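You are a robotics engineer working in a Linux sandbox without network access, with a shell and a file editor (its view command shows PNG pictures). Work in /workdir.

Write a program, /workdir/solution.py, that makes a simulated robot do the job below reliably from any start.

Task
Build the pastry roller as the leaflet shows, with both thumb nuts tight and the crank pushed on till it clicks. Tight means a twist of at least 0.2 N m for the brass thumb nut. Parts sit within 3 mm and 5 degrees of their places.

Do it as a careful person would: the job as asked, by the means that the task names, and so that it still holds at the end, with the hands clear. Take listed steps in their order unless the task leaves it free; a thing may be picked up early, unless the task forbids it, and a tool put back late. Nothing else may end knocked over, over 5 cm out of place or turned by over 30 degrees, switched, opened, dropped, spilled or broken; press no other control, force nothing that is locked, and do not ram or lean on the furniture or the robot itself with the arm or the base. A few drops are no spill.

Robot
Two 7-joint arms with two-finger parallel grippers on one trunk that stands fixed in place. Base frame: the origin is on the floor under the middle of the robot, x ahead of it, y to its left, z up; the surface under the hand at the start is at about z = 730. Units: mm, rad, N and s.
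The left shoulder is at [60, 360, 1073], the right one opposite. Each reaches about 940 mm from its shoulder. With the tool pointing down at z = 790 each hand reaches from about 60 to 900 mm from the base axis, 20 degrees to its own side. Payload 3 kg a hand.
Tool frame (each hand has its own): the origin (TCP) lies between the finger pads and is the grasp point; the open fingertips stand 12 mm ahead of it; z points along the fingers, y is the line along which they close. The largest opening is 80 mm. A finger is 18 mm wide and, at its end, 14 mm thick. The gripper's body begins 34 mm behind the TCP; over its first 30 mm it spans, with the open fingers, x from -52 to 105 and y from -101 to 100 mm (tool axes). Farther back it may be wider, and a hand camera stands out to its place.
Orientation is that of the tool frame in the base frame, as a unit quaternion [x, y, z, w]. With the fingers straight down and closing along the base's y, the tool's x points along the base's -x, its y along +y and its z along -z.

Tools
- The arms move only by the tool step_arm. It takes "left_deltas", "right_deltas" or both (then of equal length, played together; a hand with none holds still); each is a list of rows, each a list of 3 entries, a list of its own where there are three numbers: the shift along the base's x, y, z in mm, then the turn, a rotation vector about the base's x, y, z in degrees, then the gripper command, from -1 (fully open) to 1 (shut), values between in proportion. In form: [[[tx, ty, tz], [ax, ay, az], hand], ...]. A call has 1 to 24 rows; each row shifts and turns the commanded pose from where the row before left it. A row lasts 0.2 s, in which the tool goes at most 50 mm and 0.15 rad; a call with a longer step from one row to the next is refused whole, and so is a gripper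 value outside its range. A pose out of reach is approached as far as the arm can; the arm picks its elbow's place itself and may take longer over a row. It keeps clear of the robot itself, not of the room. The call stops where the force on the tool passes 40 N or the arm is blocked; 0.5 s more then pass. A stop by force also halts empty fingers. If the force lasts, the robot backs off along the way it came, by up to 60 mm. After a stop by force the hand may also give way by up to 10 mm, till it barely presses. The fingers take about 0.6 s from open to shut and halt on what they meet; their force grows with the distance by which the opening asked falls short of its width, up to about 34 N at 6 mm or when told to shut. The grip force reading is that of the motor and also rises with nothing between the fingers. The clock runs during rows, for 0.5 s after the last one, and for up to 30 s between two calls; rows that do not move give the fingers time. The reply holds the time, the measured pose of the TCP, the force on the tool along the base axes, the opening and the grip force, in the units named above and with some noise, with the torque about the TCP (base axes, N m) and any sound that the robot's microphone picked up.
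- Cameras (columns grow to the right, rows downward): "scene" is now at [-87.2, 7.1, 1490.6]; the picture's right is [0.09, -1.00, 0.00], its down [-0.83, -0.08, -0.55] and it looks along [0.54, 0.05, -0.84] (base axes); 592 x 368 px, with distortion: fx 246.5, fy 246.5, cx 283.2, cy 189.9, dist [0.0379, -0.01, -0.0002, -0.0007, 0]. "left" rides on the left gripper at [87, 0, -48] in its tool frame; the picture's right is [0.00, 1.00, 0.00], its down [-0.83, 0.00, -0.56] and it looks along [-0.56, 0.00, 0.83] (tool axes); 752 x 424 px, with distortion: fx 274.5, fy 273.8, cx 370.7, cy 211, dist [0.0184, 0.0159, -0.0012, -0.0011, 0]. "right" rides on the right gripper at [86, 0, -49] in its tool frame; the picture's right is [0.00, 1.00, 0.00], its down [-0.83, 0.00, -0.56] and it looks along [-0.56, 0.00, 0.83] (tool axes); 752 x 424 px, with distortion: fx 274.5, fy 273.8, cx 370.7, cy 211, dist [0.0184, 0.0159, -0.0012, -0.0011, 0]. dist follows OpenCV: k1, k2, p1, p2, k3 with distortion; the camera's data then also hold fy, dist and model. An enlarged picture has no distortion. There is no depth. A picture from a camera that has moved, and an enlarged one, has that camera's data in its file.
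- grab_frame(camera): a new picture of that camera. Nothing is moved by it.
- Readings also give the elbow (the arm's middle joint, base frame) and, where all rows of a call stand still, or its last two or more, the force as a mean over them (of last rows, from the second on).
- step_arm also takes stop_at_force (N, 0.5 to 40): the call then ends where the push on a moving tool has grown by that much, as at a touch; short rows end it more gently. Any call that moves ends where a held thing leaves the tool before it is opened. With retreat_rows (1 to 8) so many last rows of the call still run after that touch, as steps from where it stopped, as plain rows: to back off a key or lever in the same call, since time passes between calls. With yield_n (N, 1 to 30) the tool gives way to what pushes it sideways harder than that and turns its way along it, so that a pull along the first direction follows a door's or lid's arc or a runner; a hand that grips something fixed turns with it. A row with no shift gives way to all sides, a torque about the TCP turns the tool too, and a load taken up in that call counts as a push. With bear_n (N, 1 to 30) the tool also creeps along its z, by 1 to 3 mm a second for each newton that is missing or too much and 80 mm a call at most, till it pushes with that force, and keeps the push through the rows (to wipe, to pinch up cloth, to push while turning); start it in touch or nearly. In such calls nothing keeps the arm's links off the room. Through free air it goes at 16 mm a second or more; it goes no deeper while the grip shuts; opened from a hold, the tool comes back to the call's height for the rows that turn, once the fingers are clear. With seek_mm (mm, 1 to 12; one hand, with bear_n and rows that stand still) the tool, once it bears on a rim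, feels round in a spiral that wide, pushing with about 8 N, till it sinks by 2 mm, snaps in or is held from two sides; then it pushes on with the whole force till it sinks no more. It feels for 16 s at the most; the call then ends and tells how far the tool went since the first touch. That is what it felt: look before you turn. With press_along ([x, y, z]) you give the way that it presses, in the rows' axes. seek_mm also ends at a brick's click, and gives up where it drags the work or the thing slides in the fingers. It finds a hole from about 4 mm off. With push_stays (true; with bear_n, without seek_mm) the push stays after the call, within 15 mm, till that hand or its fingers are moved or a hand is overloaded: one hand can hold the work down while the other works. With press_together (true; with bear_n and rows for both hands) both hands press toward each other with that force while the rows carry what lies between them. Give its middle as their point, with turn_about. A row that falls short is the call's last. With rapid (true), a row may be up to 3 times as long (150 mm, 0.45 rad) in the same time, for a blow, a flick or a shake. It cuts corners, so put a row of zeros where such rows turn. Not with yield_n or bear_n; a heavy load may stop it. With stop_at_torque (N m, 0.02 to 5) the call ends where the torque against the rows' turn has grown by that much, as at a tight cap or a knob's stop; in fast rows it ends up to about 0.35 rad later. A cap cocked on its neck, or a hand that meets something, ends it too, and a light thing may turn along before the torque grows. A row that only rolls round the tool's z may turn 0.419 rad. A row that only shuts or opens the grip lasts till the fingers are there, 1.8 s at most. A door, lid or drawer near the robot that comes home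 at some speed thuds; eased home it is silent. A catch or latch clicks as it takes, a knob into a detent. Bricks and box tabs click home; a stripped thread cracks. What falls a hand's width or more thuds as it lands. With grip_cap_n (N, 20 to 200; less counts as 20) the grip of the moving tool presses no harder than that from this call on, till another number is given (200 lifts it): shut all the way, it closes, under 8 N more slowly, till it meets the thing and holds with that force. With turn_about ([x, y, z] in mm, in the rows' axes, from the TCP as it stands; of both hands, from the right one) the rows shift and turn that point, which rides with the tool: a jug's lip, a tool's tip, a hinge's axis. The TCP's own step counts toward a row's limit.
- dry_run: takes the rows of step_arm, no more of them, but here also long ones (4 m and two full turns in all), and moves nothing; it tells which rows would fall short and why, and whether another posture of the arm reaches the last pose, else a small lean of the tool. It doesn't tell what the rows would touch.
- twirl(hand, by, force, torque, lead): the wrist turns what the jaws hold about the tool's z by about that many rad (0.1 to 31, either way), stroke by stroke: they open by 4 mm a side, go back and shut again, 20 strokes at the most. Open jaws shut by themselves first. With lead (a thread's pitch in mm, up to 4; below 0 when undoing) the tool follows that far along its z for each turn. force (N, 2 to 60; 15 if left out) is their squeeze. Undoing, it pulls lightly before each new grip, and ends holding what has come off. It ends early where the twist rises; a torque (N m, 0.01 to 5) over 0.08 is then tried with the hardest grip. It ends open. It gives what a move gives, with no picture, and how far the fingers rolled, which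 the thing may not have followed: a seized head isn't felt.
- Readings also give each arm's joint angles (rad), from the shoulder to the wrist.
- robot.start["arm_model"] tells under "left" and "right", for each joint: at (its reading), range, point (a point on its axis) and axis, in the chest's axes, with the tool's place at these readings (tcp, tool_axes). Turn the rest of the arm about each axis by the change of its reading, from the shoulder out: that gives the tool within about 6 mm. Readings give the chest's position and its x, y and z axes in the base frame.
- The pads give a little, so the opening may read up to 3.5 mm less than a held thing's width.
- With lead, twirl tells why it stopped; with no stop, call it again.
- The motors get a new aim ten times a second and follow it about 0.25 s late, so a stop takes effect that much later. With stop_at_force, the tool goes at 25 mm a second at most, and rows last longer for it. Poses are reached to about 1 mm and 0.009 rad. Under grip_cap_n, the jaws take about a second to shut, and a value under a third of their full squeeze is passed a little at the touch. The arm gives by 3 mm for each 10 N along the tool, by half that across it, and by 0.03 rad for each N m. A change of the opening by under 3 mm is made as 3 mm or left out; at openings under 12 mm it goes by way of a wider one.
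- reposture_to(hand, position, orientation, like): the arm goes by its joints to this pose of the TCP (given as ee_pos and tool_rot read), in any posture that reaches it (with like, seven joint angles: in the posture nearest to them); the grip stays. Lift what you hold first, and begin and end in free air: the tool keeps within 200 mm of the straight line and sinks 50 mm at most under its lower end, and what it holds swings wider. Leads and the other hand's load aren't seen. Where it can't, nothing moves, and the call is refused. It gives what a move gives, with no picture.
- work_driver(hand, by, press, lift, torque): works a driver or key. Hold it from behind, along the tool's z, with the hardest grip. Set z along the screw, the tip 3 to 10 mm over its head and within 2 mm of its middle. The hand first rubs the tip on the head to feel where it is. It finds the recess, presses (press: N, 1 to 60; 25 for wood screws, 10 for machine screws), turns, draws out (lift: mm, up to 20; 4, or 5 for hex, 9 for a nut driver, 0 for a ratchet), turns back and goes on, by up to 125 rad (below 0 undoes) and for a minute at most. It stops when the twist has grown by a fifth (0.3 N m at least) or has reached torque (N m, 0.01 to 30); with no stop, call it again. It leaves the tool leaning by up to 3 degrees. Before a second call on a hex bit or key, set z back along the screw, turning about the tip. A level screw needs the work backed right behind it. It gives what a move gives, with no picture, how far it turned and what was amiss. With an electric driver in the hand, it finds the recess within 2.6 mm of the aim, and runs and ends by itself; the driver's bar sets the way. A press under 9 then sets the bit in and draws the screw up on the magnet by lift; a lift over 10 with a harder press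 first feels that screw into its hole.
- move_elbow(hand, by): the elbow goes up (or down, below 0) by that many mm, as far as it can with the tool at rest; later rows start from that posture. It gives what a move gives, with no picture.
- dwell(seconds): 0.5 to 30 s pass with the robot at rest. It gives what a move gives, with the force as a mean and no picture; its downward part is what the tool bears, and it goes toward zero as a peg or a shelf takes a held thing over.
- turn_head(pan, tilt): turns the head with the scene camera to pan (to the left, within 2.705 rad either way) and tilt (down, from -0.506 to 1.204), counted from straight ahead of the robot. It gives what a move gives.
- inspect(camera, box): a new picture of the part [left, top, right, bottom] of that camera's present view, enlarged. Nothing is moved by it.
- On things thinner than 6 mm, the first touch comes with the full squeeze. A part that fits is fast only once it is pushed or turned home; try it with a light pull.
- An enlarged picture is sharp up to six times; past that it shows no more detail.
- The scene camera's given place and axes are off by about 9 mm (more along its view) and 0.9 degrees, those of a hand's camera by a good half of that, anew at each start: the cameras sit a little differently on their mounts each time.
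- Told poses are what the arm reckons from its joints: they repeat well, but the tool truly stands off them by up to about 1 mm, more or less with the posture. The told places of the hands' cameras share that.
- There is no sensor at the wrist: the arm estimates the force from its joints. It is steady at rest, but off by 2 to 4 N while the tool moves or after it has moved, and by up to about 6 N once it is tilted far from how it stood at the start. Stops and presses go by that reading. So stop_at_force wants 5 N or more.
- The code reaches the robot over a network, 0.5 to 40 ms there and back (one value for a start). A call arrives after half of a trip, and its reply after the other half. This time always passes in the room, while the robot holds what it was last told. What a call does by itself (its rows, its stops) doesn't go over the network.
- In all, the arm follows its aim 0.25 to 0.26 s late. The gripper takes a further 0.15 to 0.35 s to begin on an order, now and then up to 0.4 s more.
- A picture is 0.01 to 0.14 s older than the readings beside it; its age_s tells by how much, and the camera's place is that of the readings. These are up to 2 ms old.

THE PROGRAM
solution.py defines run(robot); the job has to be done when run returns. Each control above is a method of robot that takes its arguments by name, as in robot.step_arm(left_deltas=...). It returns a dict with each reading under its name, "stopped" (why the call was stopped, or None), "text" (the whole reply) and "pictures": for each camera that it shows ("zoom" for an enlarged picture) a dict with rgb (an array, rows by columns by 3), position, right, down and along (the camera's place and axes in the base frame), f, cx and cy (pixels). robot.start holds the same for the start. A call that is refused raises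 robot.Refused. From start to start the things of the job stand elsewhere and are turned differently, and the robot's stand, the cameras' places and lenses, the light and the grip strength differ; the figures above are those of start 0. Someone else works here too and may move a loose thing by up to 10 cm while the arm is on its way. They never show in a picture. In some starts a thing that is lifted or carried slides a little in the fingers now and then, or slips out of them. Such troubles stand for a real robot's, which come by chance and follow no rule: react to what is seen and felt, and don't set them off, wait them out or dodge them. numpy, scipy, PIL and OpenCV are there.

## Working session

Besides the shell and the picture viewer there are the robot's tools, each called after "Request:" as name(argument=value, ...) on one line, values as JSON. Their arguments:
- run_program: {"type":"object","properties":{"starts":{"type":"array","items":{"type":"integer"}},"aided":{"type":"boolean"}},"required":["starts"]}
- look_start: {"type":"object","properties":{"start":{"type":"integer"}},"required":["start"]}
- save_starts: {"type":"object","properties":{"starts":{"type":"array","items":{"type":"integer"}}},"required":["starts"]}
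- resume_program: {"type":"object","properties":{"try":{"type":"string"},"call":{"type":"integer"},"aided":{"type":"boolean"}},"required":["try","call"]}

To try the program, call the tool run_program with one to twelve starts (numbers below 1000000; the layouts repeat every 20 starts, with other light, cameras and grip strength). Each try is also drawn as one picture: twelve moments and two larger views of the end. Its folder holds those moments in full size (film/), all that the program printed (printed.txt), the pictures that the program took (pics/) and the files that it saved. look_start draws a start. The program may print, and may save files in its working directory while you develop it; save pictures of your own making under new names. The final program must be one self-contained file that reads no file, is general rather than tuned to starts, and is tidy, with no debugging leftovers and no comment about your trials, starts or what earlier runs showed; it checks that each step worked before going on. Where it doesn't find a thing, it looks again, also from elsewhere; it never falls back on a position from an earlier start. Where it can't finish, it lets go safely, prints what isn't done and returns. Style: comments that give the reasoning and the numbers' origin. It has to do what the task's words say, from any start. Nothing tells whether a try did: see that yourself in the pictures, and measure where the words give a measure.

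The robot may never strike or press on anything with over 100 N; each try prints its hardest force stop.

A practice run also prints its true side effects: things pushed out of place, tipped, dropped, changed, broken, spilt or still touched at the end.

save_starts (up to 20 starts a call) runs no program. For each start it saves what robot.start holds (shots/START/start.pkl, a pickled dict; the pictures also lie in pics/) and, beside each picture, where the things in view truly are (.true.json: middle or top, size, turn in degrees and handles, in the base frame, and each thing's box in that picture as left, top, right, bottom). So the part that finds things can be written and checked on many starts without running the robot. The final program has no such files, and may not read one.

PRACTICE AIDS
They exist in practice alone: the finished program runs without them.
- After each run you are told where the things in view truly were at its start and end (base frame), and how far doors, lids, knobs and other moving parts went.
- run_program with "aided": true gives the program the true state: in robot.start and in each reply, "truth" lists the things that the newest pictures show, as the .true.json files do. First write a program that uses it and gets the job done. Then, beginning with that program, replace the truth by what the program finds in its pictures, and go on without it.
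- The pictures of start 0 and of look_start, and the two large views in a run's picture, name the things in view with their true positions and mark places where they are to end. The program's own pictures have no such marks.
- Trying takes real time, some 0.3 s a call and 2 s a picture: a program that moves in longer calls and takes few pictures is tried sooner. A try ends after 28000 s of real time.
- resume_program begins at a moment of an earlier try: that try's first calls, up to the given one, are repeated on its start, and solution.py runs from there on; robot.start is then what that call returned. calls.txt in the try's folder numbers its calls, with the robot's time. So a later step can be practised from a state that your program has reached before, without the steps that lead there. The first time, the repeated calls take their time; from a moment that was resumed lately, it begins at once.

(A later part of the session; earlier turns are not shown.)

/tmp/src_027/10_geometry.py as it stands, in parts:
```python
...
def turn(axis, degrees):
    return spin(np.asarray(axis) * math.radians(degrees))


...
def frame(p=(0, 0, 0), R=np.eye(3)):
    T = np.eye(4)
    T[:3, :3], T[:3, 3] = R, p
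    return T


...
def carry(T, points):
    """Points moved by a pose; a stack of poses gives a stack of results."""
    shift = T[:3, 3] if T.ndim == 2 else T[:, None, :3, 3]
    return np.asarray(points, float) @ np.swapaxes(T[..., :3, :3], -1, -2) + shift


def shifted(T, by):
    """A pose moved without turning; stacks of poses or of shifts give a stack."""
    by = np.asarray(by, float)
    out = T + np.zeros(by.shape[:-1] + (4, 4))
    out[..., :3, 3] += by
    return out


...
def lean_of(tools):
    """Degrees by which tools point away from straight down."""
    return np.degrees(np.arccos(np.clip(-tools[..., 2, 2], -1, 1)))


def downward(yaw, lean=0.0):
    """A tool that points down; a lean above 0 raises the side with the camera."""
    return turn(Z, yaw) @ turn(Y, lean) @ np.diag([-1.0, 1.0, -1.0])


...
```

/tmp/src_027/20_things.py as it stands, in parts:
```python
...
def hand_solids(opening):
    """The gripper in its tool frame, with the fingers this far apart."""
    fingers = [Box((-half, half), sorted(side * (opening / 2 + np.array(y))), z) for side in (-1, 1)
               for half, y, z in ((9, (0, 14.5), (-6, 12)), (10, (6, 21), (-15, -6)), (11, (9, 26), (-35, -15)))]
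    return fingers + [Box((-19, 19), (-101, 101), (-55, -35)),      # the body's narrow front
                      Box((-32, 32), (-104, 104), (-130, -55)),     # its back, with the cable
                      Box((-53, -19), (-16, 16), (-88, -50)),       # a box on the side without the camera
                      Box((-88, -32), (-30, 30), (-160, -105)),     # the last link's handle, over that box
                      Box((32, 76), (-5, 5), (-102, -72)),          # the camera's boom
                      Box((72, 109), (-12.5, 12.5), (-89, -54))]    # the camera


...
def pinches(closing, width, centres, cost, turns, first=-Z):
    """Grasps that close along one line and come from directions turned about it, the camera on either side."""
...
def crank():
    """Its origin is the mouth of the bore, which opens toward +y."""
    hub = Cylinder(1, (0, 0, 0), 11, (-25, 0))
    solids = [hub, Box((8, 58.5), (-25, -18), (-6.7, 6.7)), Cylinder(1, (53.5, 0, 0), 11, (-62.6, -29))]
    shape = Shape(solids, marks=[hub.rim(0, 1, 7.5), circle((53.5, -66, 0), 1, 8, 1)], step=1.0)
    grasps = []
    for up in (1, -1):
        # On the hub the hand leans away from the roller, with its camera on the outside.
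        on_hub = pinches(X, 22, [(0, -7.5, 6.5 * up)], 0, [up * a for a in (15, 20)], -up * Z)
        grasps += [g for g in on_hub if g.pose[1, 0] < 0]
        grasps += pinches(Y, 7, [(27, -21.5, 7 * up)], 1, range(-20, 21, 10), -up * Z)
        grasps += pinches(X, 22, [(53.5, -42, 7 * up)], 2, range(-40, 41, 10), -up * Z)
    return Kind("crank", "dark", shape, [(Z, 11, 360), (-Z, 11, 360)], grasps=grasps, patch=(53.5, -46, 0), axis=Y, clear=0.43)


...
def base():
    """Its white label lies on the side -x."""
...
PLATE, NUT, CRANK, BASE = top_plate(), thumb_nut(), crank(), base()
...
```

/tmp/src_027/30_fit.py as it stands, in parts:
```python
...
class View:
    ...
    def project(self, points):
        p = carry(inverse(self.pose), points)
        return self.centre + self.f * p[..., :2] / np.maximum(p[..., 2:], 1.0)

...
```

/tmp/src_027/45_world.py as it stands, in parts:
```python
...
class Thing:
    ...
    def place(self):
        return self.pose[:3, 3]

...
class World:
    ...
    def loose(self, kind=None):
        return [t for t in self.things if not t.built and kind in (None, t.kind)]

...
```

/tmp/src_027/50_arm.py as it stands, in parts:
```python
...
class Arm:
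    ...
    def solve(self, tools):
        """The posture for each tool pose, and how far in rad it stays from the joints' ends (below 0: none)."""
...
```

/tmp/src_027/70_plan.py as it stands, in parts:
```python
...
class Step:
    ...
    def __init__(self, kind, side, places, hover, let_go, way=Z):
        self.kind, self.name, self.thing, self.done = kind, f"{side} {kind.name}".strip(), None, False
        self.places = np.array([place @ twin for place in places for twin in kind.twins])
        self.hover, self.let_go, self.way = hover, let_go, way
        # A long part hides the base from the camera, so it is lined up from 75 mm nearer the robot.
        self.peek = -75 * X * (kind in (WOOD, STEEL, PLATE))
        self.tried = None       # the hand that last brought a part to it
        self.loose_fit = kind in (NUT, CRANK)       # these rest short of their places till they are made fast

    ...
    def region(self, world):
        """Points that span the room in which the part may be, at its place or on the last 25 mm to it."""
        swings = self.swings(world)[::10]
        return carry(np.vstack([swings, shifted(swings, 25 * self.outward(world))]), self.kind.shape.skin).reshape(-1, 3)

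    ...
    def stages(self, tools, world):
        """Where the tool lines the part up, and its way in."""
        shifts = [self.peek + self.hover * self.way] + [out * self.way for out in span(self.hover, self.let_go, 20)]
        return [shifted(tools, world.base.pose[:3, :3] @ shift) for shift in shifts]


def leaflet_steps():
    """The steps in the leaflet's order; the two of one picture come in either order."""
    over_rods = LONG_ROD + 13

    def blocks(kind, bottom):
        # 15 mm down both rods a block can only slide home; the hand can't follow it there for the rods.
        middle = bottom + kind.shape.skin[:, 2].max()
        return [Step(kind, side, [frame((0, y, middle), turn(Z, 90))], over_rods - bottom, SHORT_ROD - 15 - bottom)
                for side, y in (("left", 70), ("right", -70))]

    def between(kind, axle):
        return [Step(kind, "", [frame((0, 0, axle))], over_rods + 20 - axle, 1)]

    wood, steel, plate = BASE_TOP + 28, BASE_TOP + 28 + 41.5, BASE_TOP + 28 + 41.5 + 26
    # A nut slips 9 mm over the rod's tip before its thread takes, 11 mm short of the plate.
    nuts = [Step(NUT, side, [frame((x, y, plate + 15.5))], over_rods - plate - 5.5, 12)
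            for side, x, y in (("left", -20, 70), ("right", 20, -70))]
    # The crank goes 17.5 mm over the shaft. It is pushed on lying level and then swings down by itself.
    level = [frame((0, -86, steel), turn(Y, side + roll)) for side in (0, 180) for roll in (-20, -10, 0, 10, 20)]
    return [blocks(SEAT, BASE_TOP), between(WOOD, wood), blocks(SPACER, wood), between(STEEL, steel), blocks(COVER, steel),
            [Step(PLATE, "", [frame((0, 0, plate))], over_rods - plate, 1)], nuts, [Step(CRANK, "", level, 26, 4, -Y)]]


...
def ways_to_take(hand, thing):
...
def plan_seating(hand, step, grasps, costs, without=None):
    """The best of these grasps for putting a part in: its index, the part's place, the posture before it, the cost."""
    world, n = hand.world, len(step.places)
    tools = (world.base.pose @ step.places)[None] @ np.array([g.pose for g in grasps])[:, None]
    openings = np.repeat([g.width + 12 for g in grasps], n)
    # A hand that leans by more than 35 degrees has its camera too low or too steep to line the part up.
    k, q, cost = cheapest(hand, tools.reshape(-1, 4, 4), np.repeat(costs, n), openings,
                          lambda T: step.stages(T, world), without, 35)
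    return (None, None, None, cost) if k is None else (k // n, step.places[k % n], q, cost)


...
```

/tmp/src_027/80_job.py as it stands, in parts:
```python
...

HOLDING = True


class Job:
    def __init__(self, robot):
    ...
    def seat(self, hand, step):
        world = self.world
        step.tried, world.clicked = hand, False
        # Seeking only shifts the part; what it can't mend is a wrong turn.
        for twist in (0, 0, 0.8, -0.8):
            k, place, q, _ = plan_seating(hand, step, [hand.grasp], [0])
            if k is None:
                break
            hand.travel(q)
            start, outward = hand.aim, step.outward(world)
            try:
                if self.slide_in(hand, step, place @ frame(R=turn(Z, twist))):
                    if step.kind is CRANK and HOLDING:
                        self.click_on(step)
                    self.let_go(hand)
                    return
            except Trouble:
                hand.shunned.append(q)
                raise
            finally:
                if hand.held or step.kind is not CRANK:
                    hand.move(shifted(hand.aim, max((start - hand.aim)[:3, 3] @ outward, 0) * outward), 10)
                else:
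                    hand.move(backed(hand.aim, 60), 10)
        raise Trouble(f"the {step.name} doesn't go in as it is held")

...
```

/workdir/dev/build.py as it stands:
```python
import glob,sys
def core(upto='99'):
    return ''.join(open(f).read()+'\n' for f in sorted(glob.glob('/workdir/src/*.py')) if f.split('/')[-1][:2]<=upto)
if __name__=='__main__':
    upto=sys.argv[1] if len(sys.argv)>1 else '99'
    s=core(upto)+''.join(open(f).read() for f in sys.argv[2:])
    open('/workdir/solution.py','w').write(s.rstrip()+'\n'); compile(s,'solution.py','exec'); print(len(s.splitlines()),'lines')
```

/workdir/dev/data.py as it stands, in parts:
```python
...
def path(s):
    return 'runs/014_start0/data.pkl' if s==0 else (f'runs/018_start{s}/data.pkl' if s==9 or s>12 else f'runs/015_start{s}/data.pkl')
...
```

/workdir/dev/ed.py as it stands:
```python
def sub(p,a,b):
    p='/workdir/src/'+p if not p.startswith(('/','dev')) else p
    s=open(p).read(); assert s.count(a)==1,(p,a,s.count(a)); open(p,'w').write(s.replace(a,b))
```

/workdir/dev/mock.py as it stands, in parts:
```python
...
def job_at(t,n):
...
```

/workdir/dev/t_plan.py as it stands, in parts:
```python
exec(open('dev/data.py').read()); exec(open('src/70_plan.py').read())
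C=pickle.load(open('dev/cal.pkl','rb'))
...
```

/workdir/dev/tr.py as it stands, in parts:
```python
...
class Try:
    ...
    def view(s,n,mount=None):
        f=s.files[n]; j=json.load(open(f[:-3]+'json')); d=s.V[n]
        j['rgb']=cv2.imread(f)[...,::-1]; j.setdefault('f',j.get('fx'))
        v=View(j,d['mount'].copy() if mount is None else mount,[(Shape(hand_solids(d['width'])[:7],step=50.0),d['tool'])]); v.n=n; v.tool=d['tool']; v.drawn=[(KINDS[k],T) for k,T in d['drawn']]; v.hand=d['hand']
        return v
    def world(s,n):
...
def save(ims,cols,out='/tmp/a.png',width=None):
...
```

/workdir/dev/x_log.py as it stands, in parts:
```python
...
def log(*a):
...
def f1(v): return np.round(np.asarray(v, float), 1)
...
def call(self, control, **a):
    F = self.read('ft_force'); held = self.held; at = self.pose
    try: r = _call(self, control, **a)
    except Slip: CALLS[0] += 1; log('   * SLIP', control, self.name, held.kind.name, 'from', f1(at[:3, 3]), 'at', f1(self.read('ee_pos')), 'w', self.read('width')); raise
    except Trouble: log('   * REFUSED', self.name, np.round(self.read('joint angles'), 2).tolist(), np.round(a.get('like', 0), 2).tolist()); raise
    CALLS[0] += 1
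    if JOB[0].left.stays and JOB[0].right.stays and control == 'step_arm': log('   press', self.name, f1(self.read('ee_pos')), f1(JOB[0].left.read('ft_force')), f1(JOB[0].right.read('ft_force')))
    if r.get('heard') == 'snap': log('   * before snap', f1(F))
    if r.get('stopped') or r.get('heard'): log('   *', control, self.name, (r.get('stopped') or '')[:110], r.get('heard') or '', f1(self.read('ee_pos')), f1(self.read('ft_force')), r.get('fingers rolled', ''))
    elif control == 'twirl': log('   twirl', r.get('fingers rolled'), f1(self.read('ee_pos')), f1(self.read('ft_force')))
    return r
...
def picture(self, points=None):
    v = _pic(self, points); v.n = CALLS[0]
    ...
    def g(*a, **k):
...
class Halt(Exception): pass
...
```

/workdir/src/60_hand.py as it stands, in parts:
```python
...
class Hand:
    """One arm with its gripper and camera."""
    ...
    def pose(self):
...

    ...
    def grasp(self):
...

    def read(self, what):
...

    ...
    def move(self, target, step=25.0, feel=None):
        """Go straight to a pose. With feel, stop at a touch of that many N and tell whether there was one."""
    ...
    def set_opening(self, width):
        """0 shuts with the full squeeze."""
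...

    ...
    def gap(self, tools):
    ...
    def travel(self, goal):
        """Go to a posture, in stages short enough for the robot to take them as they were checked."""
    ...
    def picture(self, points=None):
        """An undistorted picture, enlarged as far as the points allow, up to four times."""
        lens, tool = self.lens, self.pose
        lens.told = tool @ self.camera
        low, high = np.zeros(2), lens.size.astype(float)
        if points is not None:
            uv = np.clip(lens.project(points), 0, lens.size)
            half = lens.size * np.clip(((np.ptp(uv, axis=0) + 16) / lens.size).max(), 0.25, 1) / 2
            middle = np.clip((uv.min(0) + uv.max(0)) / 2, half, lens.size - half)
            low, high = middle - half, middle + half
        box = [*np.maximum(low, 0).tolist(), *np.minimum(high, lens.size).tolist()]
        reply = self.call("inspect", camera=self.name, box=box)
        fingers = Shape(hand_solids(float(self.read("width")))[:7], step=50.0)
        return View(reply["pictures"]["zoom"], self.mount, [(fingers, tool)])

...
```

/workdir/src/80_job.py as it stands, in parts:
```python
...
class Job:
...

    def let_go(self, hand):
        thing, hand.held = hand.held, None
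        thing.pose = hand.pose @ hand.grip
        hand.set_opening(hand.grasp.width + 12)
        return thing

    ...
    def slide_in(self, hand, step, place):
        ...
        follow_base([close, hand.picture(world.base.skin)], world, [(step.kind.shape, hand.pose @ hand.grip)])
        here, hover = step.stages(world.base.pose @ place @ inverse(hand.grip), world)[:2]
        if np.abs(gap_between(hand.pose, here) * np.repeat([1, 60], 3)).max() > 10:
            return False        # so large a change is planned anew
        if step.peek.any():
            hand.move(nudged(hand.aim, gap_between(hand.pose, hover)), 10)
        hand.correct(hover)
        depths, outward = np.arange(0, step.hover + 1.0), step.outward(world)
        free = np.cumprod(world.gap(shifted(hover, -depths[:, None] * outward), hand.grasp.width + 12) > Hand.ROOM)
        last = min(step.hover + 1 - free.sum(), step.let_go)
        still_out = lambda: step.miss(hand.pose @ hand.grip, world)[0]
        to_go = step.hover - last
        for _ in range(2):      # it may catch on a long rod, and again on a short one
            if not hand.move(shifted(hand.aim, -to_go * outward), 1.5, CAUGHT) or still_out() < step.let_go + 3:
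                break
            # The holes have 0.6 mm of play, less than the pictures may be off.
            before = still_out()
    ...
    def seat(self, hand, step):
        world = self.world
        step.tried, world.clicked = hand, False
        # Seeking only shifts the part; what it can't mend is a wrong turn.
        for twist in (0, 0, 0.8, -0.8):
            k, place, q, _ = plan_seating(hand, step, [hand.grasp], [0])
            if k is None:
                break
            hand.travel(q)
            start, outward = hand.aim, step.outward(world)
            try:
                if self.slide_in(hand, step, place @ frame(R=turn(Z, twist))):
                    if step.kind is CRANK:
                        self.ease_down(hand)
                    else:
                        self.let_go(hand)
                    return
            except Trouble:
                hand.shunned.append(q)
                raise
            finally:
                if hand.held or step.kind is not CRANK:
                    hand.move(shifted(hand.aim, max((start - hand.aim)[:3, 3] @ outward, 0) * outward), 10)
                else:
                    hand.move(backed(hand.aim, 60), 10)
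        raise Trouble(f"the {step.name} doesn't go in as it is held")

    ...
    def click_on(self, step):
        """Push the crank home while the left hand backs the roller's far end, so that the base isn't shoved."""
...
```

```bash
cd /workdir && export OMP_NUM_THREADS=1 && cat > /tmp/t6.py <<'E'
exec(open('/workdir/dev/tr.py').read().split("if __name__")[0])
t=Try('029_start62')
ims=[]
cands=[]
for n in t.V:
    if t.V[n]['width']<40 and t.V[n]['hand']=='right':
        v=t.view(n); uv=v.project(carry(v.tool,np.array([(9,35,-35),(9,-35,-35),(9,0,12)],float)))
        if (uv>0).all() and (uv<v.size).all(): cands.append(n)
print(cands)
for n in cands[:1]+cands[-1:]:
    v=t.view(n); w=t.V[n]['width']; S=8
    ys,zs=np.meshgrid(np.arange(-45,45,1/S),np.arange(-45,20,1/S))
    P=carry(v.tool,np.stack([np.full_like(ys,9.5),ys,zs],-1).reshape(-1,3))
    uv=v.project(P).reshape(*ys.shape,2).astype(np.float32)
    im=cv2.remap(v.rgb.astype(np.uint8),uv[...,0],uv[...,1],cv2.INTER_CUBIC)
    im=np.clip((im/255.)**0.7*255,0,255).astype(np.uint8)
    for s in hand_solids(w)[:3]:
        cv2.rectangle(im,(int((s.low[1]+45)*S),int((s.low[2]+45)*S)),(int((s.high[1]+45)*S),int((s.high[2]+45)*S)),(255,0,0),1)
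    ims.append(im); print(n,w)
save(ims,2)
E
python /tmp/t6.py
```

```text
[]Traceback (most recent call last):
  File "/tmp/t6.py", line 20, in <module>
    save(ims,2)
    ~~~~^^^^^^^
  File "<string>", line 28, in save
ValueError: max() iterable argument is empty
```

View /tmp/a.png

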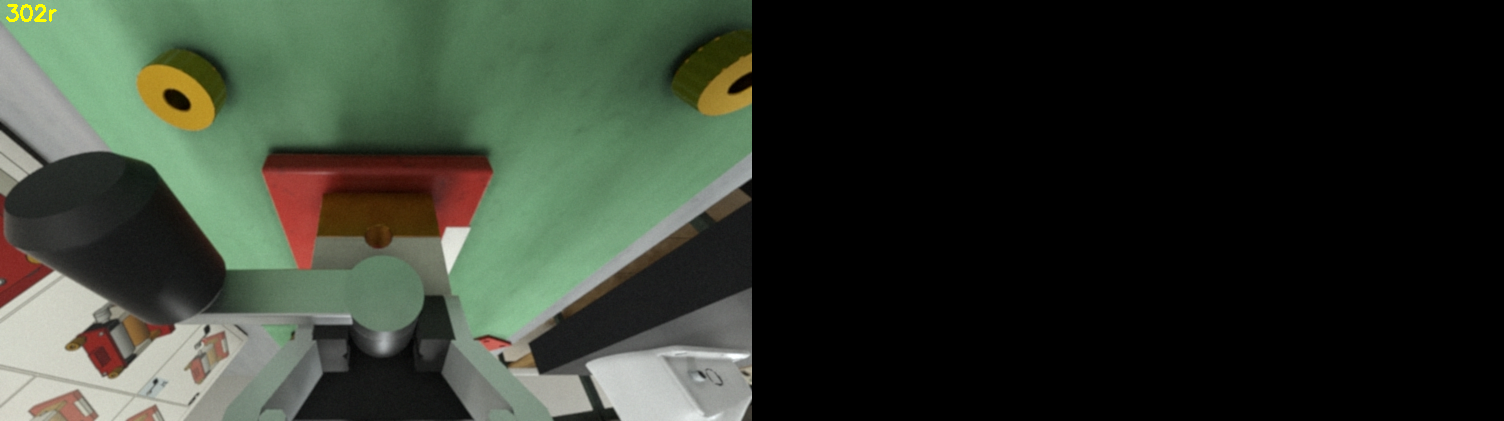

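```bash
cd /workdir && export OMP_NUM_THREADS=1 && sed -i 's/^for n in cands\[:1\]+cands\[-1:\]:/for n in (302,358):/' /tmp/t6.py && python /tmp/t6.py
```

```text
[]
302 21.3
358 11.5
```

View /tmp/a.png

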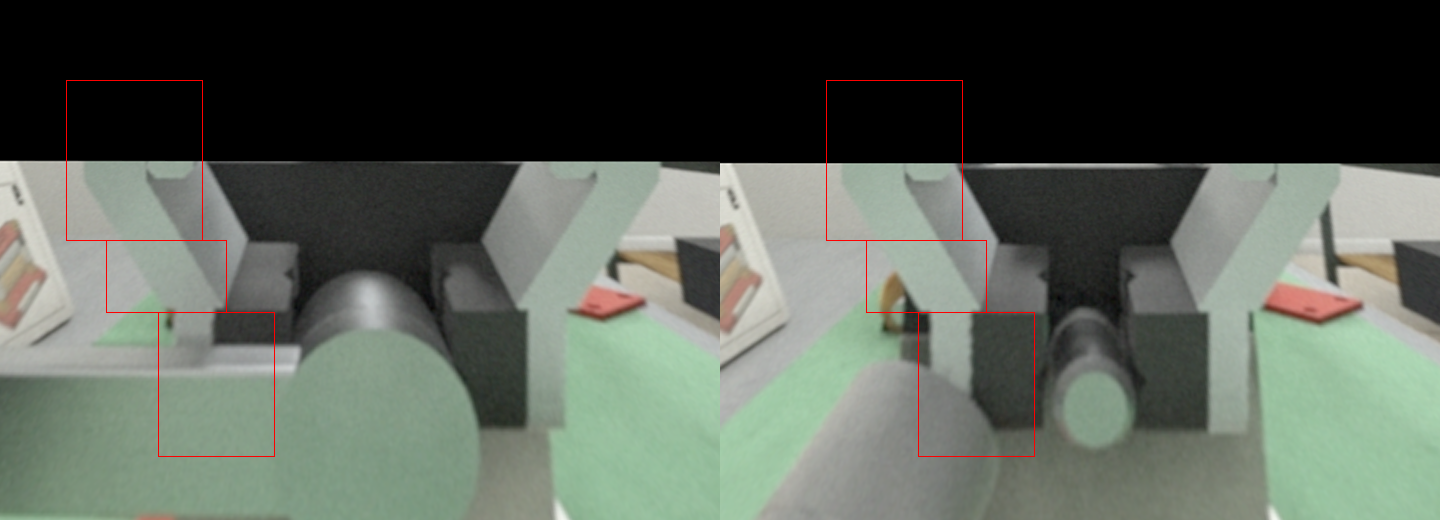

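```bash
cd /workdir && cp /tmp/src_027/80_job.py src/80_job.py && python - <<'E'
exec(open('dev/ed.py').read())
sub('80_job.py','''HOLDING = True


''','')
sub('80_job.py','''                    if step.kind is CRANK and HOLDING:
                        self.click_on(step)
                    self.let_go(hand)
                    return
''','''                    if step.kind is CRANK:
                        self.click_on(step)
                        if not world.clicked:
                            continue
                    self.let_go(hand, step.spare)
                    return
''')
sub('80_job.py','''    def let_go(self, hand):
        thing, hand.held = hand.held, None
        thing.pose = hand.pose @ hand.grip
        hand.set_opening(hand.grasp.width + 12)
''','''    def let_go(self, hand, spare=12):
        thing, hand.held = hand.held, None
        thing.pose = hand.pose @ hand.grip
        hand.set_opening(hand.grasp.width + max(spare, 6))
''')
sub('80_job.py','hand.grasp.width + 12) > Hand.ROOM)','hand.grasp.width + step.spare) > Hand.ROOM)')
sub('70_plan.py','''    openings = np.repeat([g.width + 12 for g in grasps], n)
''','''    openings = np.repeat([g.width + step.spare for g in grasps], n)
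''')
sub('70_plan.py','''lambda T: step.stages(T, world), without, 35)''','''lambda T: step.stages(T, world), without, 43 if step.kind is CRANK else 35)''')
sub('70_plan.py','''        self.tried = None ''','''        self.spare = 0 if kind is CRANK else 12
        self.tried = None ''')
sub('70_plan.py','''turn(Y, side + roll)) for side in (0, 180) for roll in (-20, -10, 0, 10, 20)]''','''turn(Y, -roll)) for roll in (65, 68, 71)]''')
sub('20_things.py','''        # On the hub the hand leans away from the roller, with its camera on the outside.
        on_hub = pinches(X, 22, [(0, -7.5, 6.5 * up)], 0, [up * a for a in (15, 20)], -up * Z)
        grasps += [g for g in on_hub if g.pose[1, 0] < 0]
''','''        grasps += pinches(Y, 7, [(28.5, -21.5, 6.3 * up)], 0, [30 * up], -up * Z)
        grasps += pinches(X, 22, [(0, -7.5, 6.5 * up)], 1, range(-20, 21, 10), -up * Z)
''')
sub('20_things.py','''((9, (0, 14.5), (-6, 12)), (10, (6, 21), (-15, -6)), (11, (9, 26), (-35, -15)))]''',
 '''((9, (0, 14.5), (-6, 12)), (9, (6, 17.5), (-10, -6)), (10, (8, 21), (-15, -10)), (11, (9, 26), (-35, -15)))]''')
sub('60_hand.py','[:7], step=50.0)','[:9], step=50.0)')
sub('dev/tr.py','[:7],step=50.0','[:9],step=50.0')
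E
export OMP_NUM_THREADS=1; cat > /tmp/t7.py <<'E'
exec(open('/workdir/dev/mock.py').read())
import os
for d in sorted(glob.glob('/workdir/runs/02[67]_*')):
    name=os.path.basename(d); t=Try(name)
    ns=[n for n,c in sorted(t.D['ck'].items()) if all(s[0] for g in c['steps'][:-1] for s in g)]
    if not ns: continue
    j=job_at(t,ns[0]); w=j.world; step=j.groups[-1][0]
    if not w.loose(CRANK): continue
    th=w.loose(CRANK)[0]; ways=[x for x in ways_to_take(j.right,th) if x.grasp.cost==0]
    out=[]
    for x in ways:
        k,P,q,c=plan_seating(j.right,step,[x.grasp],[x.cost],th)
        T=None if k is None else w.base.pose@P@x.grasp.pose
        out.append(f"cam {x.grasp.pose[0,0]:+.1f} take {x.cost:.1f} all {c:.1f}"+('' if k is None else f" lean {lean_of(T):.0f} gaps {w.gap(shifted(T,np.outer([4,2,0,-1],-Y)),7.0,th).round(1)}"))
    print(name,w.base.place[:2].round(),th.place.round(),out)
E
python /tmp/t7.py
```

```text
026_start48 [475.   7.] [ 343. -309.  749.] ['cam -0.9 take 3.6 all inf', 'cam +0.9 take 3.6 all 8.9 lean 35 gaps [3.5 3.4 2.3 1.5]']
026_start49 [675.  56.] [ 544. -260.  744.] []
026_start50 [575.  55.] [ 444. -259.  750.] ['cam -0.9 take 3.1 all 7.1 lean 35 gaps [3.5 3.4 2.3 1.5]', 'cam +0.9 take 3.2 all 7.1 lean 35 gaps [3.5 3.4 2.3 1.5]']
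026_start52 [424.  57.] [ 293. -258.  749.] ['cam -0.9 take 5.0 all inf', 'cam +0.9 take 5.0 all 10.0 lean 35 gaps [3.5 3.4 2.3 1.5]']
026_start57 [424. -44.] [ 292. -359.  750.] ['cam -0.9 take 3.2 all inf', 'cam +0.9 take 3.2 all 8.9 lean 34 gaps [3.5 3.4 2.3 1.5]']
026_start58 [475.  58.] [ 345. -258.  749.] []
026_start59 [625.   6.] [ 494. -309.  749.] ['cam -0.9 take 3.7 all 7.6 lean 35 gaps [3.5 3.4 2.3 1.5]', 'cam +0.9 take 3.9 all 7.7 lean 35 gaps [3.5 3.4 2.3 1.5]']
026_start60 [425.  58.] [ 295. -260.  749.] []
026_start64 [418.  -1.] [ 293. -308.  748.] []
027_start61 [523.   6.] [ 393. -308.  749.] ['cam -0.9 take 3.2 all inf', 'cam +0.9 take 3.2 all 8.3 lean 35 gaps [3.5 3.4 2.3 1.5]']
027_start62 [526.   7.] [ 394. -308.  747.] []
027_start63 [474.  57.] [ 343. -258.  749.] ['cam -0.9 take 3.4 all inf', 'cam +0.9 take 3.4 all 8.3 lean 35 gaps [3.5 3.4 2.3 1.5]']
027_start65 [525.  56.] [ 394. -259.  750.] ['cam -0.9 take 3.0 all 7.0 lean 35 gaps [3.5 3.2 2.3 1.5]', 'cam +0.9 take 3.0 all 7.0 lean 35 gaps [3.5 3.2 2.3 1.5]']
027_start66 [424.   7.] [ 294. -308.  748.] []
027_start67 [425. -43.] [ 295. -359.  748.] []
027_start73 [524.   6.] [ 393. -309.  750.] ['cam -0.9 take 3.2 all 7.2 lean 35 gaps [3.5 3.4 2.3 1.5]', 'cam +0.9 take 3.2 all 7.2 lean 35 gaps [3.5 3.4 2.3 1.5]']
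027_start74 [424. -44.] [ 294. -358.  749.] ['cam -0.9 take 3.5 all inf', 'cam +0.9 take 3.5 all 9.4 lean 35 gaps [3.5 3.4 2.3 1.5]']
027_start75 [524. -43.] [ 396. -357.  748.] []
```

```bash
cd /workdir && python - <<'E'
exec(open('dev/ed.py').read())
sub('20_things.py','''        grasps += pinches(Y, 7, [(28.5, -21.5, 6.3 * up)], 0, [30 * up], -up * Z)
''','''        grasps += [g for g in pinches(Y, 7, [(28.5, -21.5, 6.3 * up)], 0, [30 * up], -up * Z) if g.pose[0, 0] > 0]
''')
sub('20_things.py','(9, (0, 14.5), (-6, 12))','(9, (0, 14.5), (-6, 10.5))')
E
cat > dev/x_g.py <<'E'

# ---- experiment: form-fit grasp on the crank
Hand.ROOM = 1.6
def peek(j, hand, what):
    s = j.groups[-1][0]; v = hand.picture(s.region(j.world)); tr = hand.readings.get('truth') or []
    t = {x['name']: x for x in tr}
    log('  PEEK', what, v.n, 'w', hand.read('width'), hand.read('gripper_force'), 'pos', f1(hand.read('ee_pos')), 'F', f1(hand.read('ft_force')), [(x['centre'], x.get('tilt')) for k, x in t.items() if 'crank' in k or 'steel' in k or 'base' in k])
PRESSED = []
_click = Job.click_on
def click_on(self, step):
    r = self.right; PRESSED.append(1)
    peek(self, r, 'seated')
    _click(self, step)
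    peek(self, r, 'pressed')
    if self.world.clicked:
        start, idle, p0 = r.aim, r.read('ft_force')[1], r.pose[1, 3]
        for _ in range(24):
            r.move(shifted(r.aim, 0.8 * Y)); log('   alone', f1(r.read('ee_pos')), f1(r.read('ft_force')), r.read('width'), f1(r.read('wrist_torque') * 10))
            if idle - r.read('ft_force')[1] > 33 or r.pose[1, 3] - p0 > 6: break
        peek(self, r, 'alone')
        r.move(start, 1)
Job.click_on = click_on
_adv2 = Job.advance
def advance2(j, steps):
    try: _adv2(j, steps)
    except Trouble:
        if PRESSED: raise Halt()
        raise
Job.advance = advance2
_fin2 = Job.finish
def finish2(j):
    _fin2(j); r = j.right
    r.set_opening(0); r.travel(r.arm.solve(frame(carry(j.world.board, (0, -280, 30)), downward(0))[None])[0][0])
    for _ in range(40):
        r.move(shifted(r.aim, -Z))
        if r.read('ft_force')[2] > 3 or r.pose[2, 3] < 752: log('   tip', f1(r.read('ee_pos')), f1(r.read('ft_force')))
        if r.read('ft_force')[2] > 12: break
    r.move(shifted(r.aim, 50 * Z))
Job.finish = finish2
E
sed -i "s/f1(JOB\[0\].left.read('ft_force')), f1(JOB\[0\].right.read('ft_force')))/f1(JOB[0].left.read('ft_force')), f1(JOB[0].right.read('ft_force')), JOB[0].right.read('width'))/" dev/x_log.py
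python dev/build.py 99 dev/x_log.py dev/x_g.py; export OMP_NUM_THREADS=1; python /tmp/t7.py | cut -c1-120; sed -n '/def seat/,/def confirm/p' src/80_job.py
```

```text
2016 lines
026_start48 [475.   7.] [ 343. -309.  749.] ['cam +0.9 take 3.0 all 8.3 lean 35 gaps [3.5 3.4 2.3 1.5]']
026_start49 [675.  56.] [ 544. -260.  744.] []
026_start50 [575.  55.] [ 444. -259.  750.] ['cam +0.9 take 2.8 all 6.7 lean 35 gaps [3.5 3.4 2.3 1.5]']
026_start52 [424.  57.] [ 293. -258.  749.] ['cam +0.9 take 3.2 all 8.2 lean 35 gaps [3.5 3.4 2.3 1.5]']
026_start57 [424. -44.] [ 292. -359.  750.] ['cam +0.9 take 2.9 all 8.6 lean 34 gaps [3.5 3.4 2.3 1.5]']
026_start58 [475.  58.] [ 345. -258.  749.] ['cam +0.9 take 3.1 all 8.0 lean 35 gaps [3.5 3.4 2.3 1.5]']
026_start59 [625.   6.] [ 494. -309.  749.] ['cam +0.9 take 3.1 all 6.9 lean 35 gaps [3.5 3.4 2.3 1.5]']
026_start60 [425.  58.] [ 295. -260.  749.] ['cam +0.9 take 3.2 all 8.2 lean 35 gaps [3.5 3.4 2.3 1.5]']
026_start64 [418.  -1.] [ 293. -308.  748.] ['cam +0.9 take 3.4 all 8.6 lean 35 gaps [3.4 3.3 2.3 1.5]']
027_start61 [523.   6.] [ 393. -308.  749.] ['cam +0.9 take 2.8 all 7.8 lean 35 gaps [3.5 3.4 2.3 1.5]']
027_start62 [526.   7.] [ 394. -308.  747.] ['cam +0.9 take 3.7 all 7.8 lean 35 gaps [3.5 3.4 2.3 1.5]']
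027_start63 [474.  57.] [ 343. -258.  749.] ['cam +0.9 take 2.9 all 7.7 lean 35 gaps [3.5 3.4 2.3 1.5]']
027_start65 [525.  56.] [ 394. -259.  750.] ['cam +0.9 take 2.7 all 6.7 lean 35 gaps [3.5 3.2 2.3 1.5]']
027_start66 [424.   7.] [ 294. -308.  748.] ['cam +0.9 take 3.5 all 8.8 lean 35 gaps [3.5 3.4 2.3 1.5]']
027_start67 [425. -43.] [ 295. -359.  748.] ['cam +0.9 take 3.7 all 9.5 lean 35 gaps [3.5 3.4 2.2 1.3]']
027_start73 [524.   6.] [ 393. -309.  750.] ['cam +0.9 take 2.8 all 6.8 lean 35 gaps [3.5 3.4 2.3 1.5]']
027_start74 [424. -44.] [ 294. -358.  749.] ['cam +0.9 take 3.0 all 8.9 lean 35 gaps [3.5 3.4 2.3 1.5]']
027_start75 [524. -43.] [ 396. -357.  748.] ['cam +0.9 take 3.4 all 7.5 lean 35 gaps [3.5 3.4 2.3 1.5]']
    def seat(self, hand, step):
        world = self.world
        step.tried, world.clicked = hand, False
        # Seeking only shifts the part; what it can't mend is a wrong turn.
        for twist in (0, 0, 0.8, -0.8):
            k, place, q, _ = plan_seating(hand, step, [hand.grasp], [0])
            if k is None:
                break
            hand.travel(q)
            start, outward = hand.aim, step.outward(world)
            try:
                if self.slide_in(hand, step, place @ frame(R=turn(Z, twist))):
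                    if step.kind is CRANK:
                        self.click_on(step)
                        if not world.clicked:
                            continue
                    self.let_go(hand, step.spare)
                    return
            except Trouble:
                hand.shunned.append(q)
                raise
            finally:
                if hand.held or step.kind is not CRANK:
                    hand.move(shifted(hand.aim, max((start - hand.aim)[:3, 3] @ outward, 0) * outward), 10)
                else:
                    hand.move(backed(hand.aim, 60), 10)
        raise Trouble(f"the {step.name} doesn't go in as it is held")

    def confirm(self, hand, step):
```

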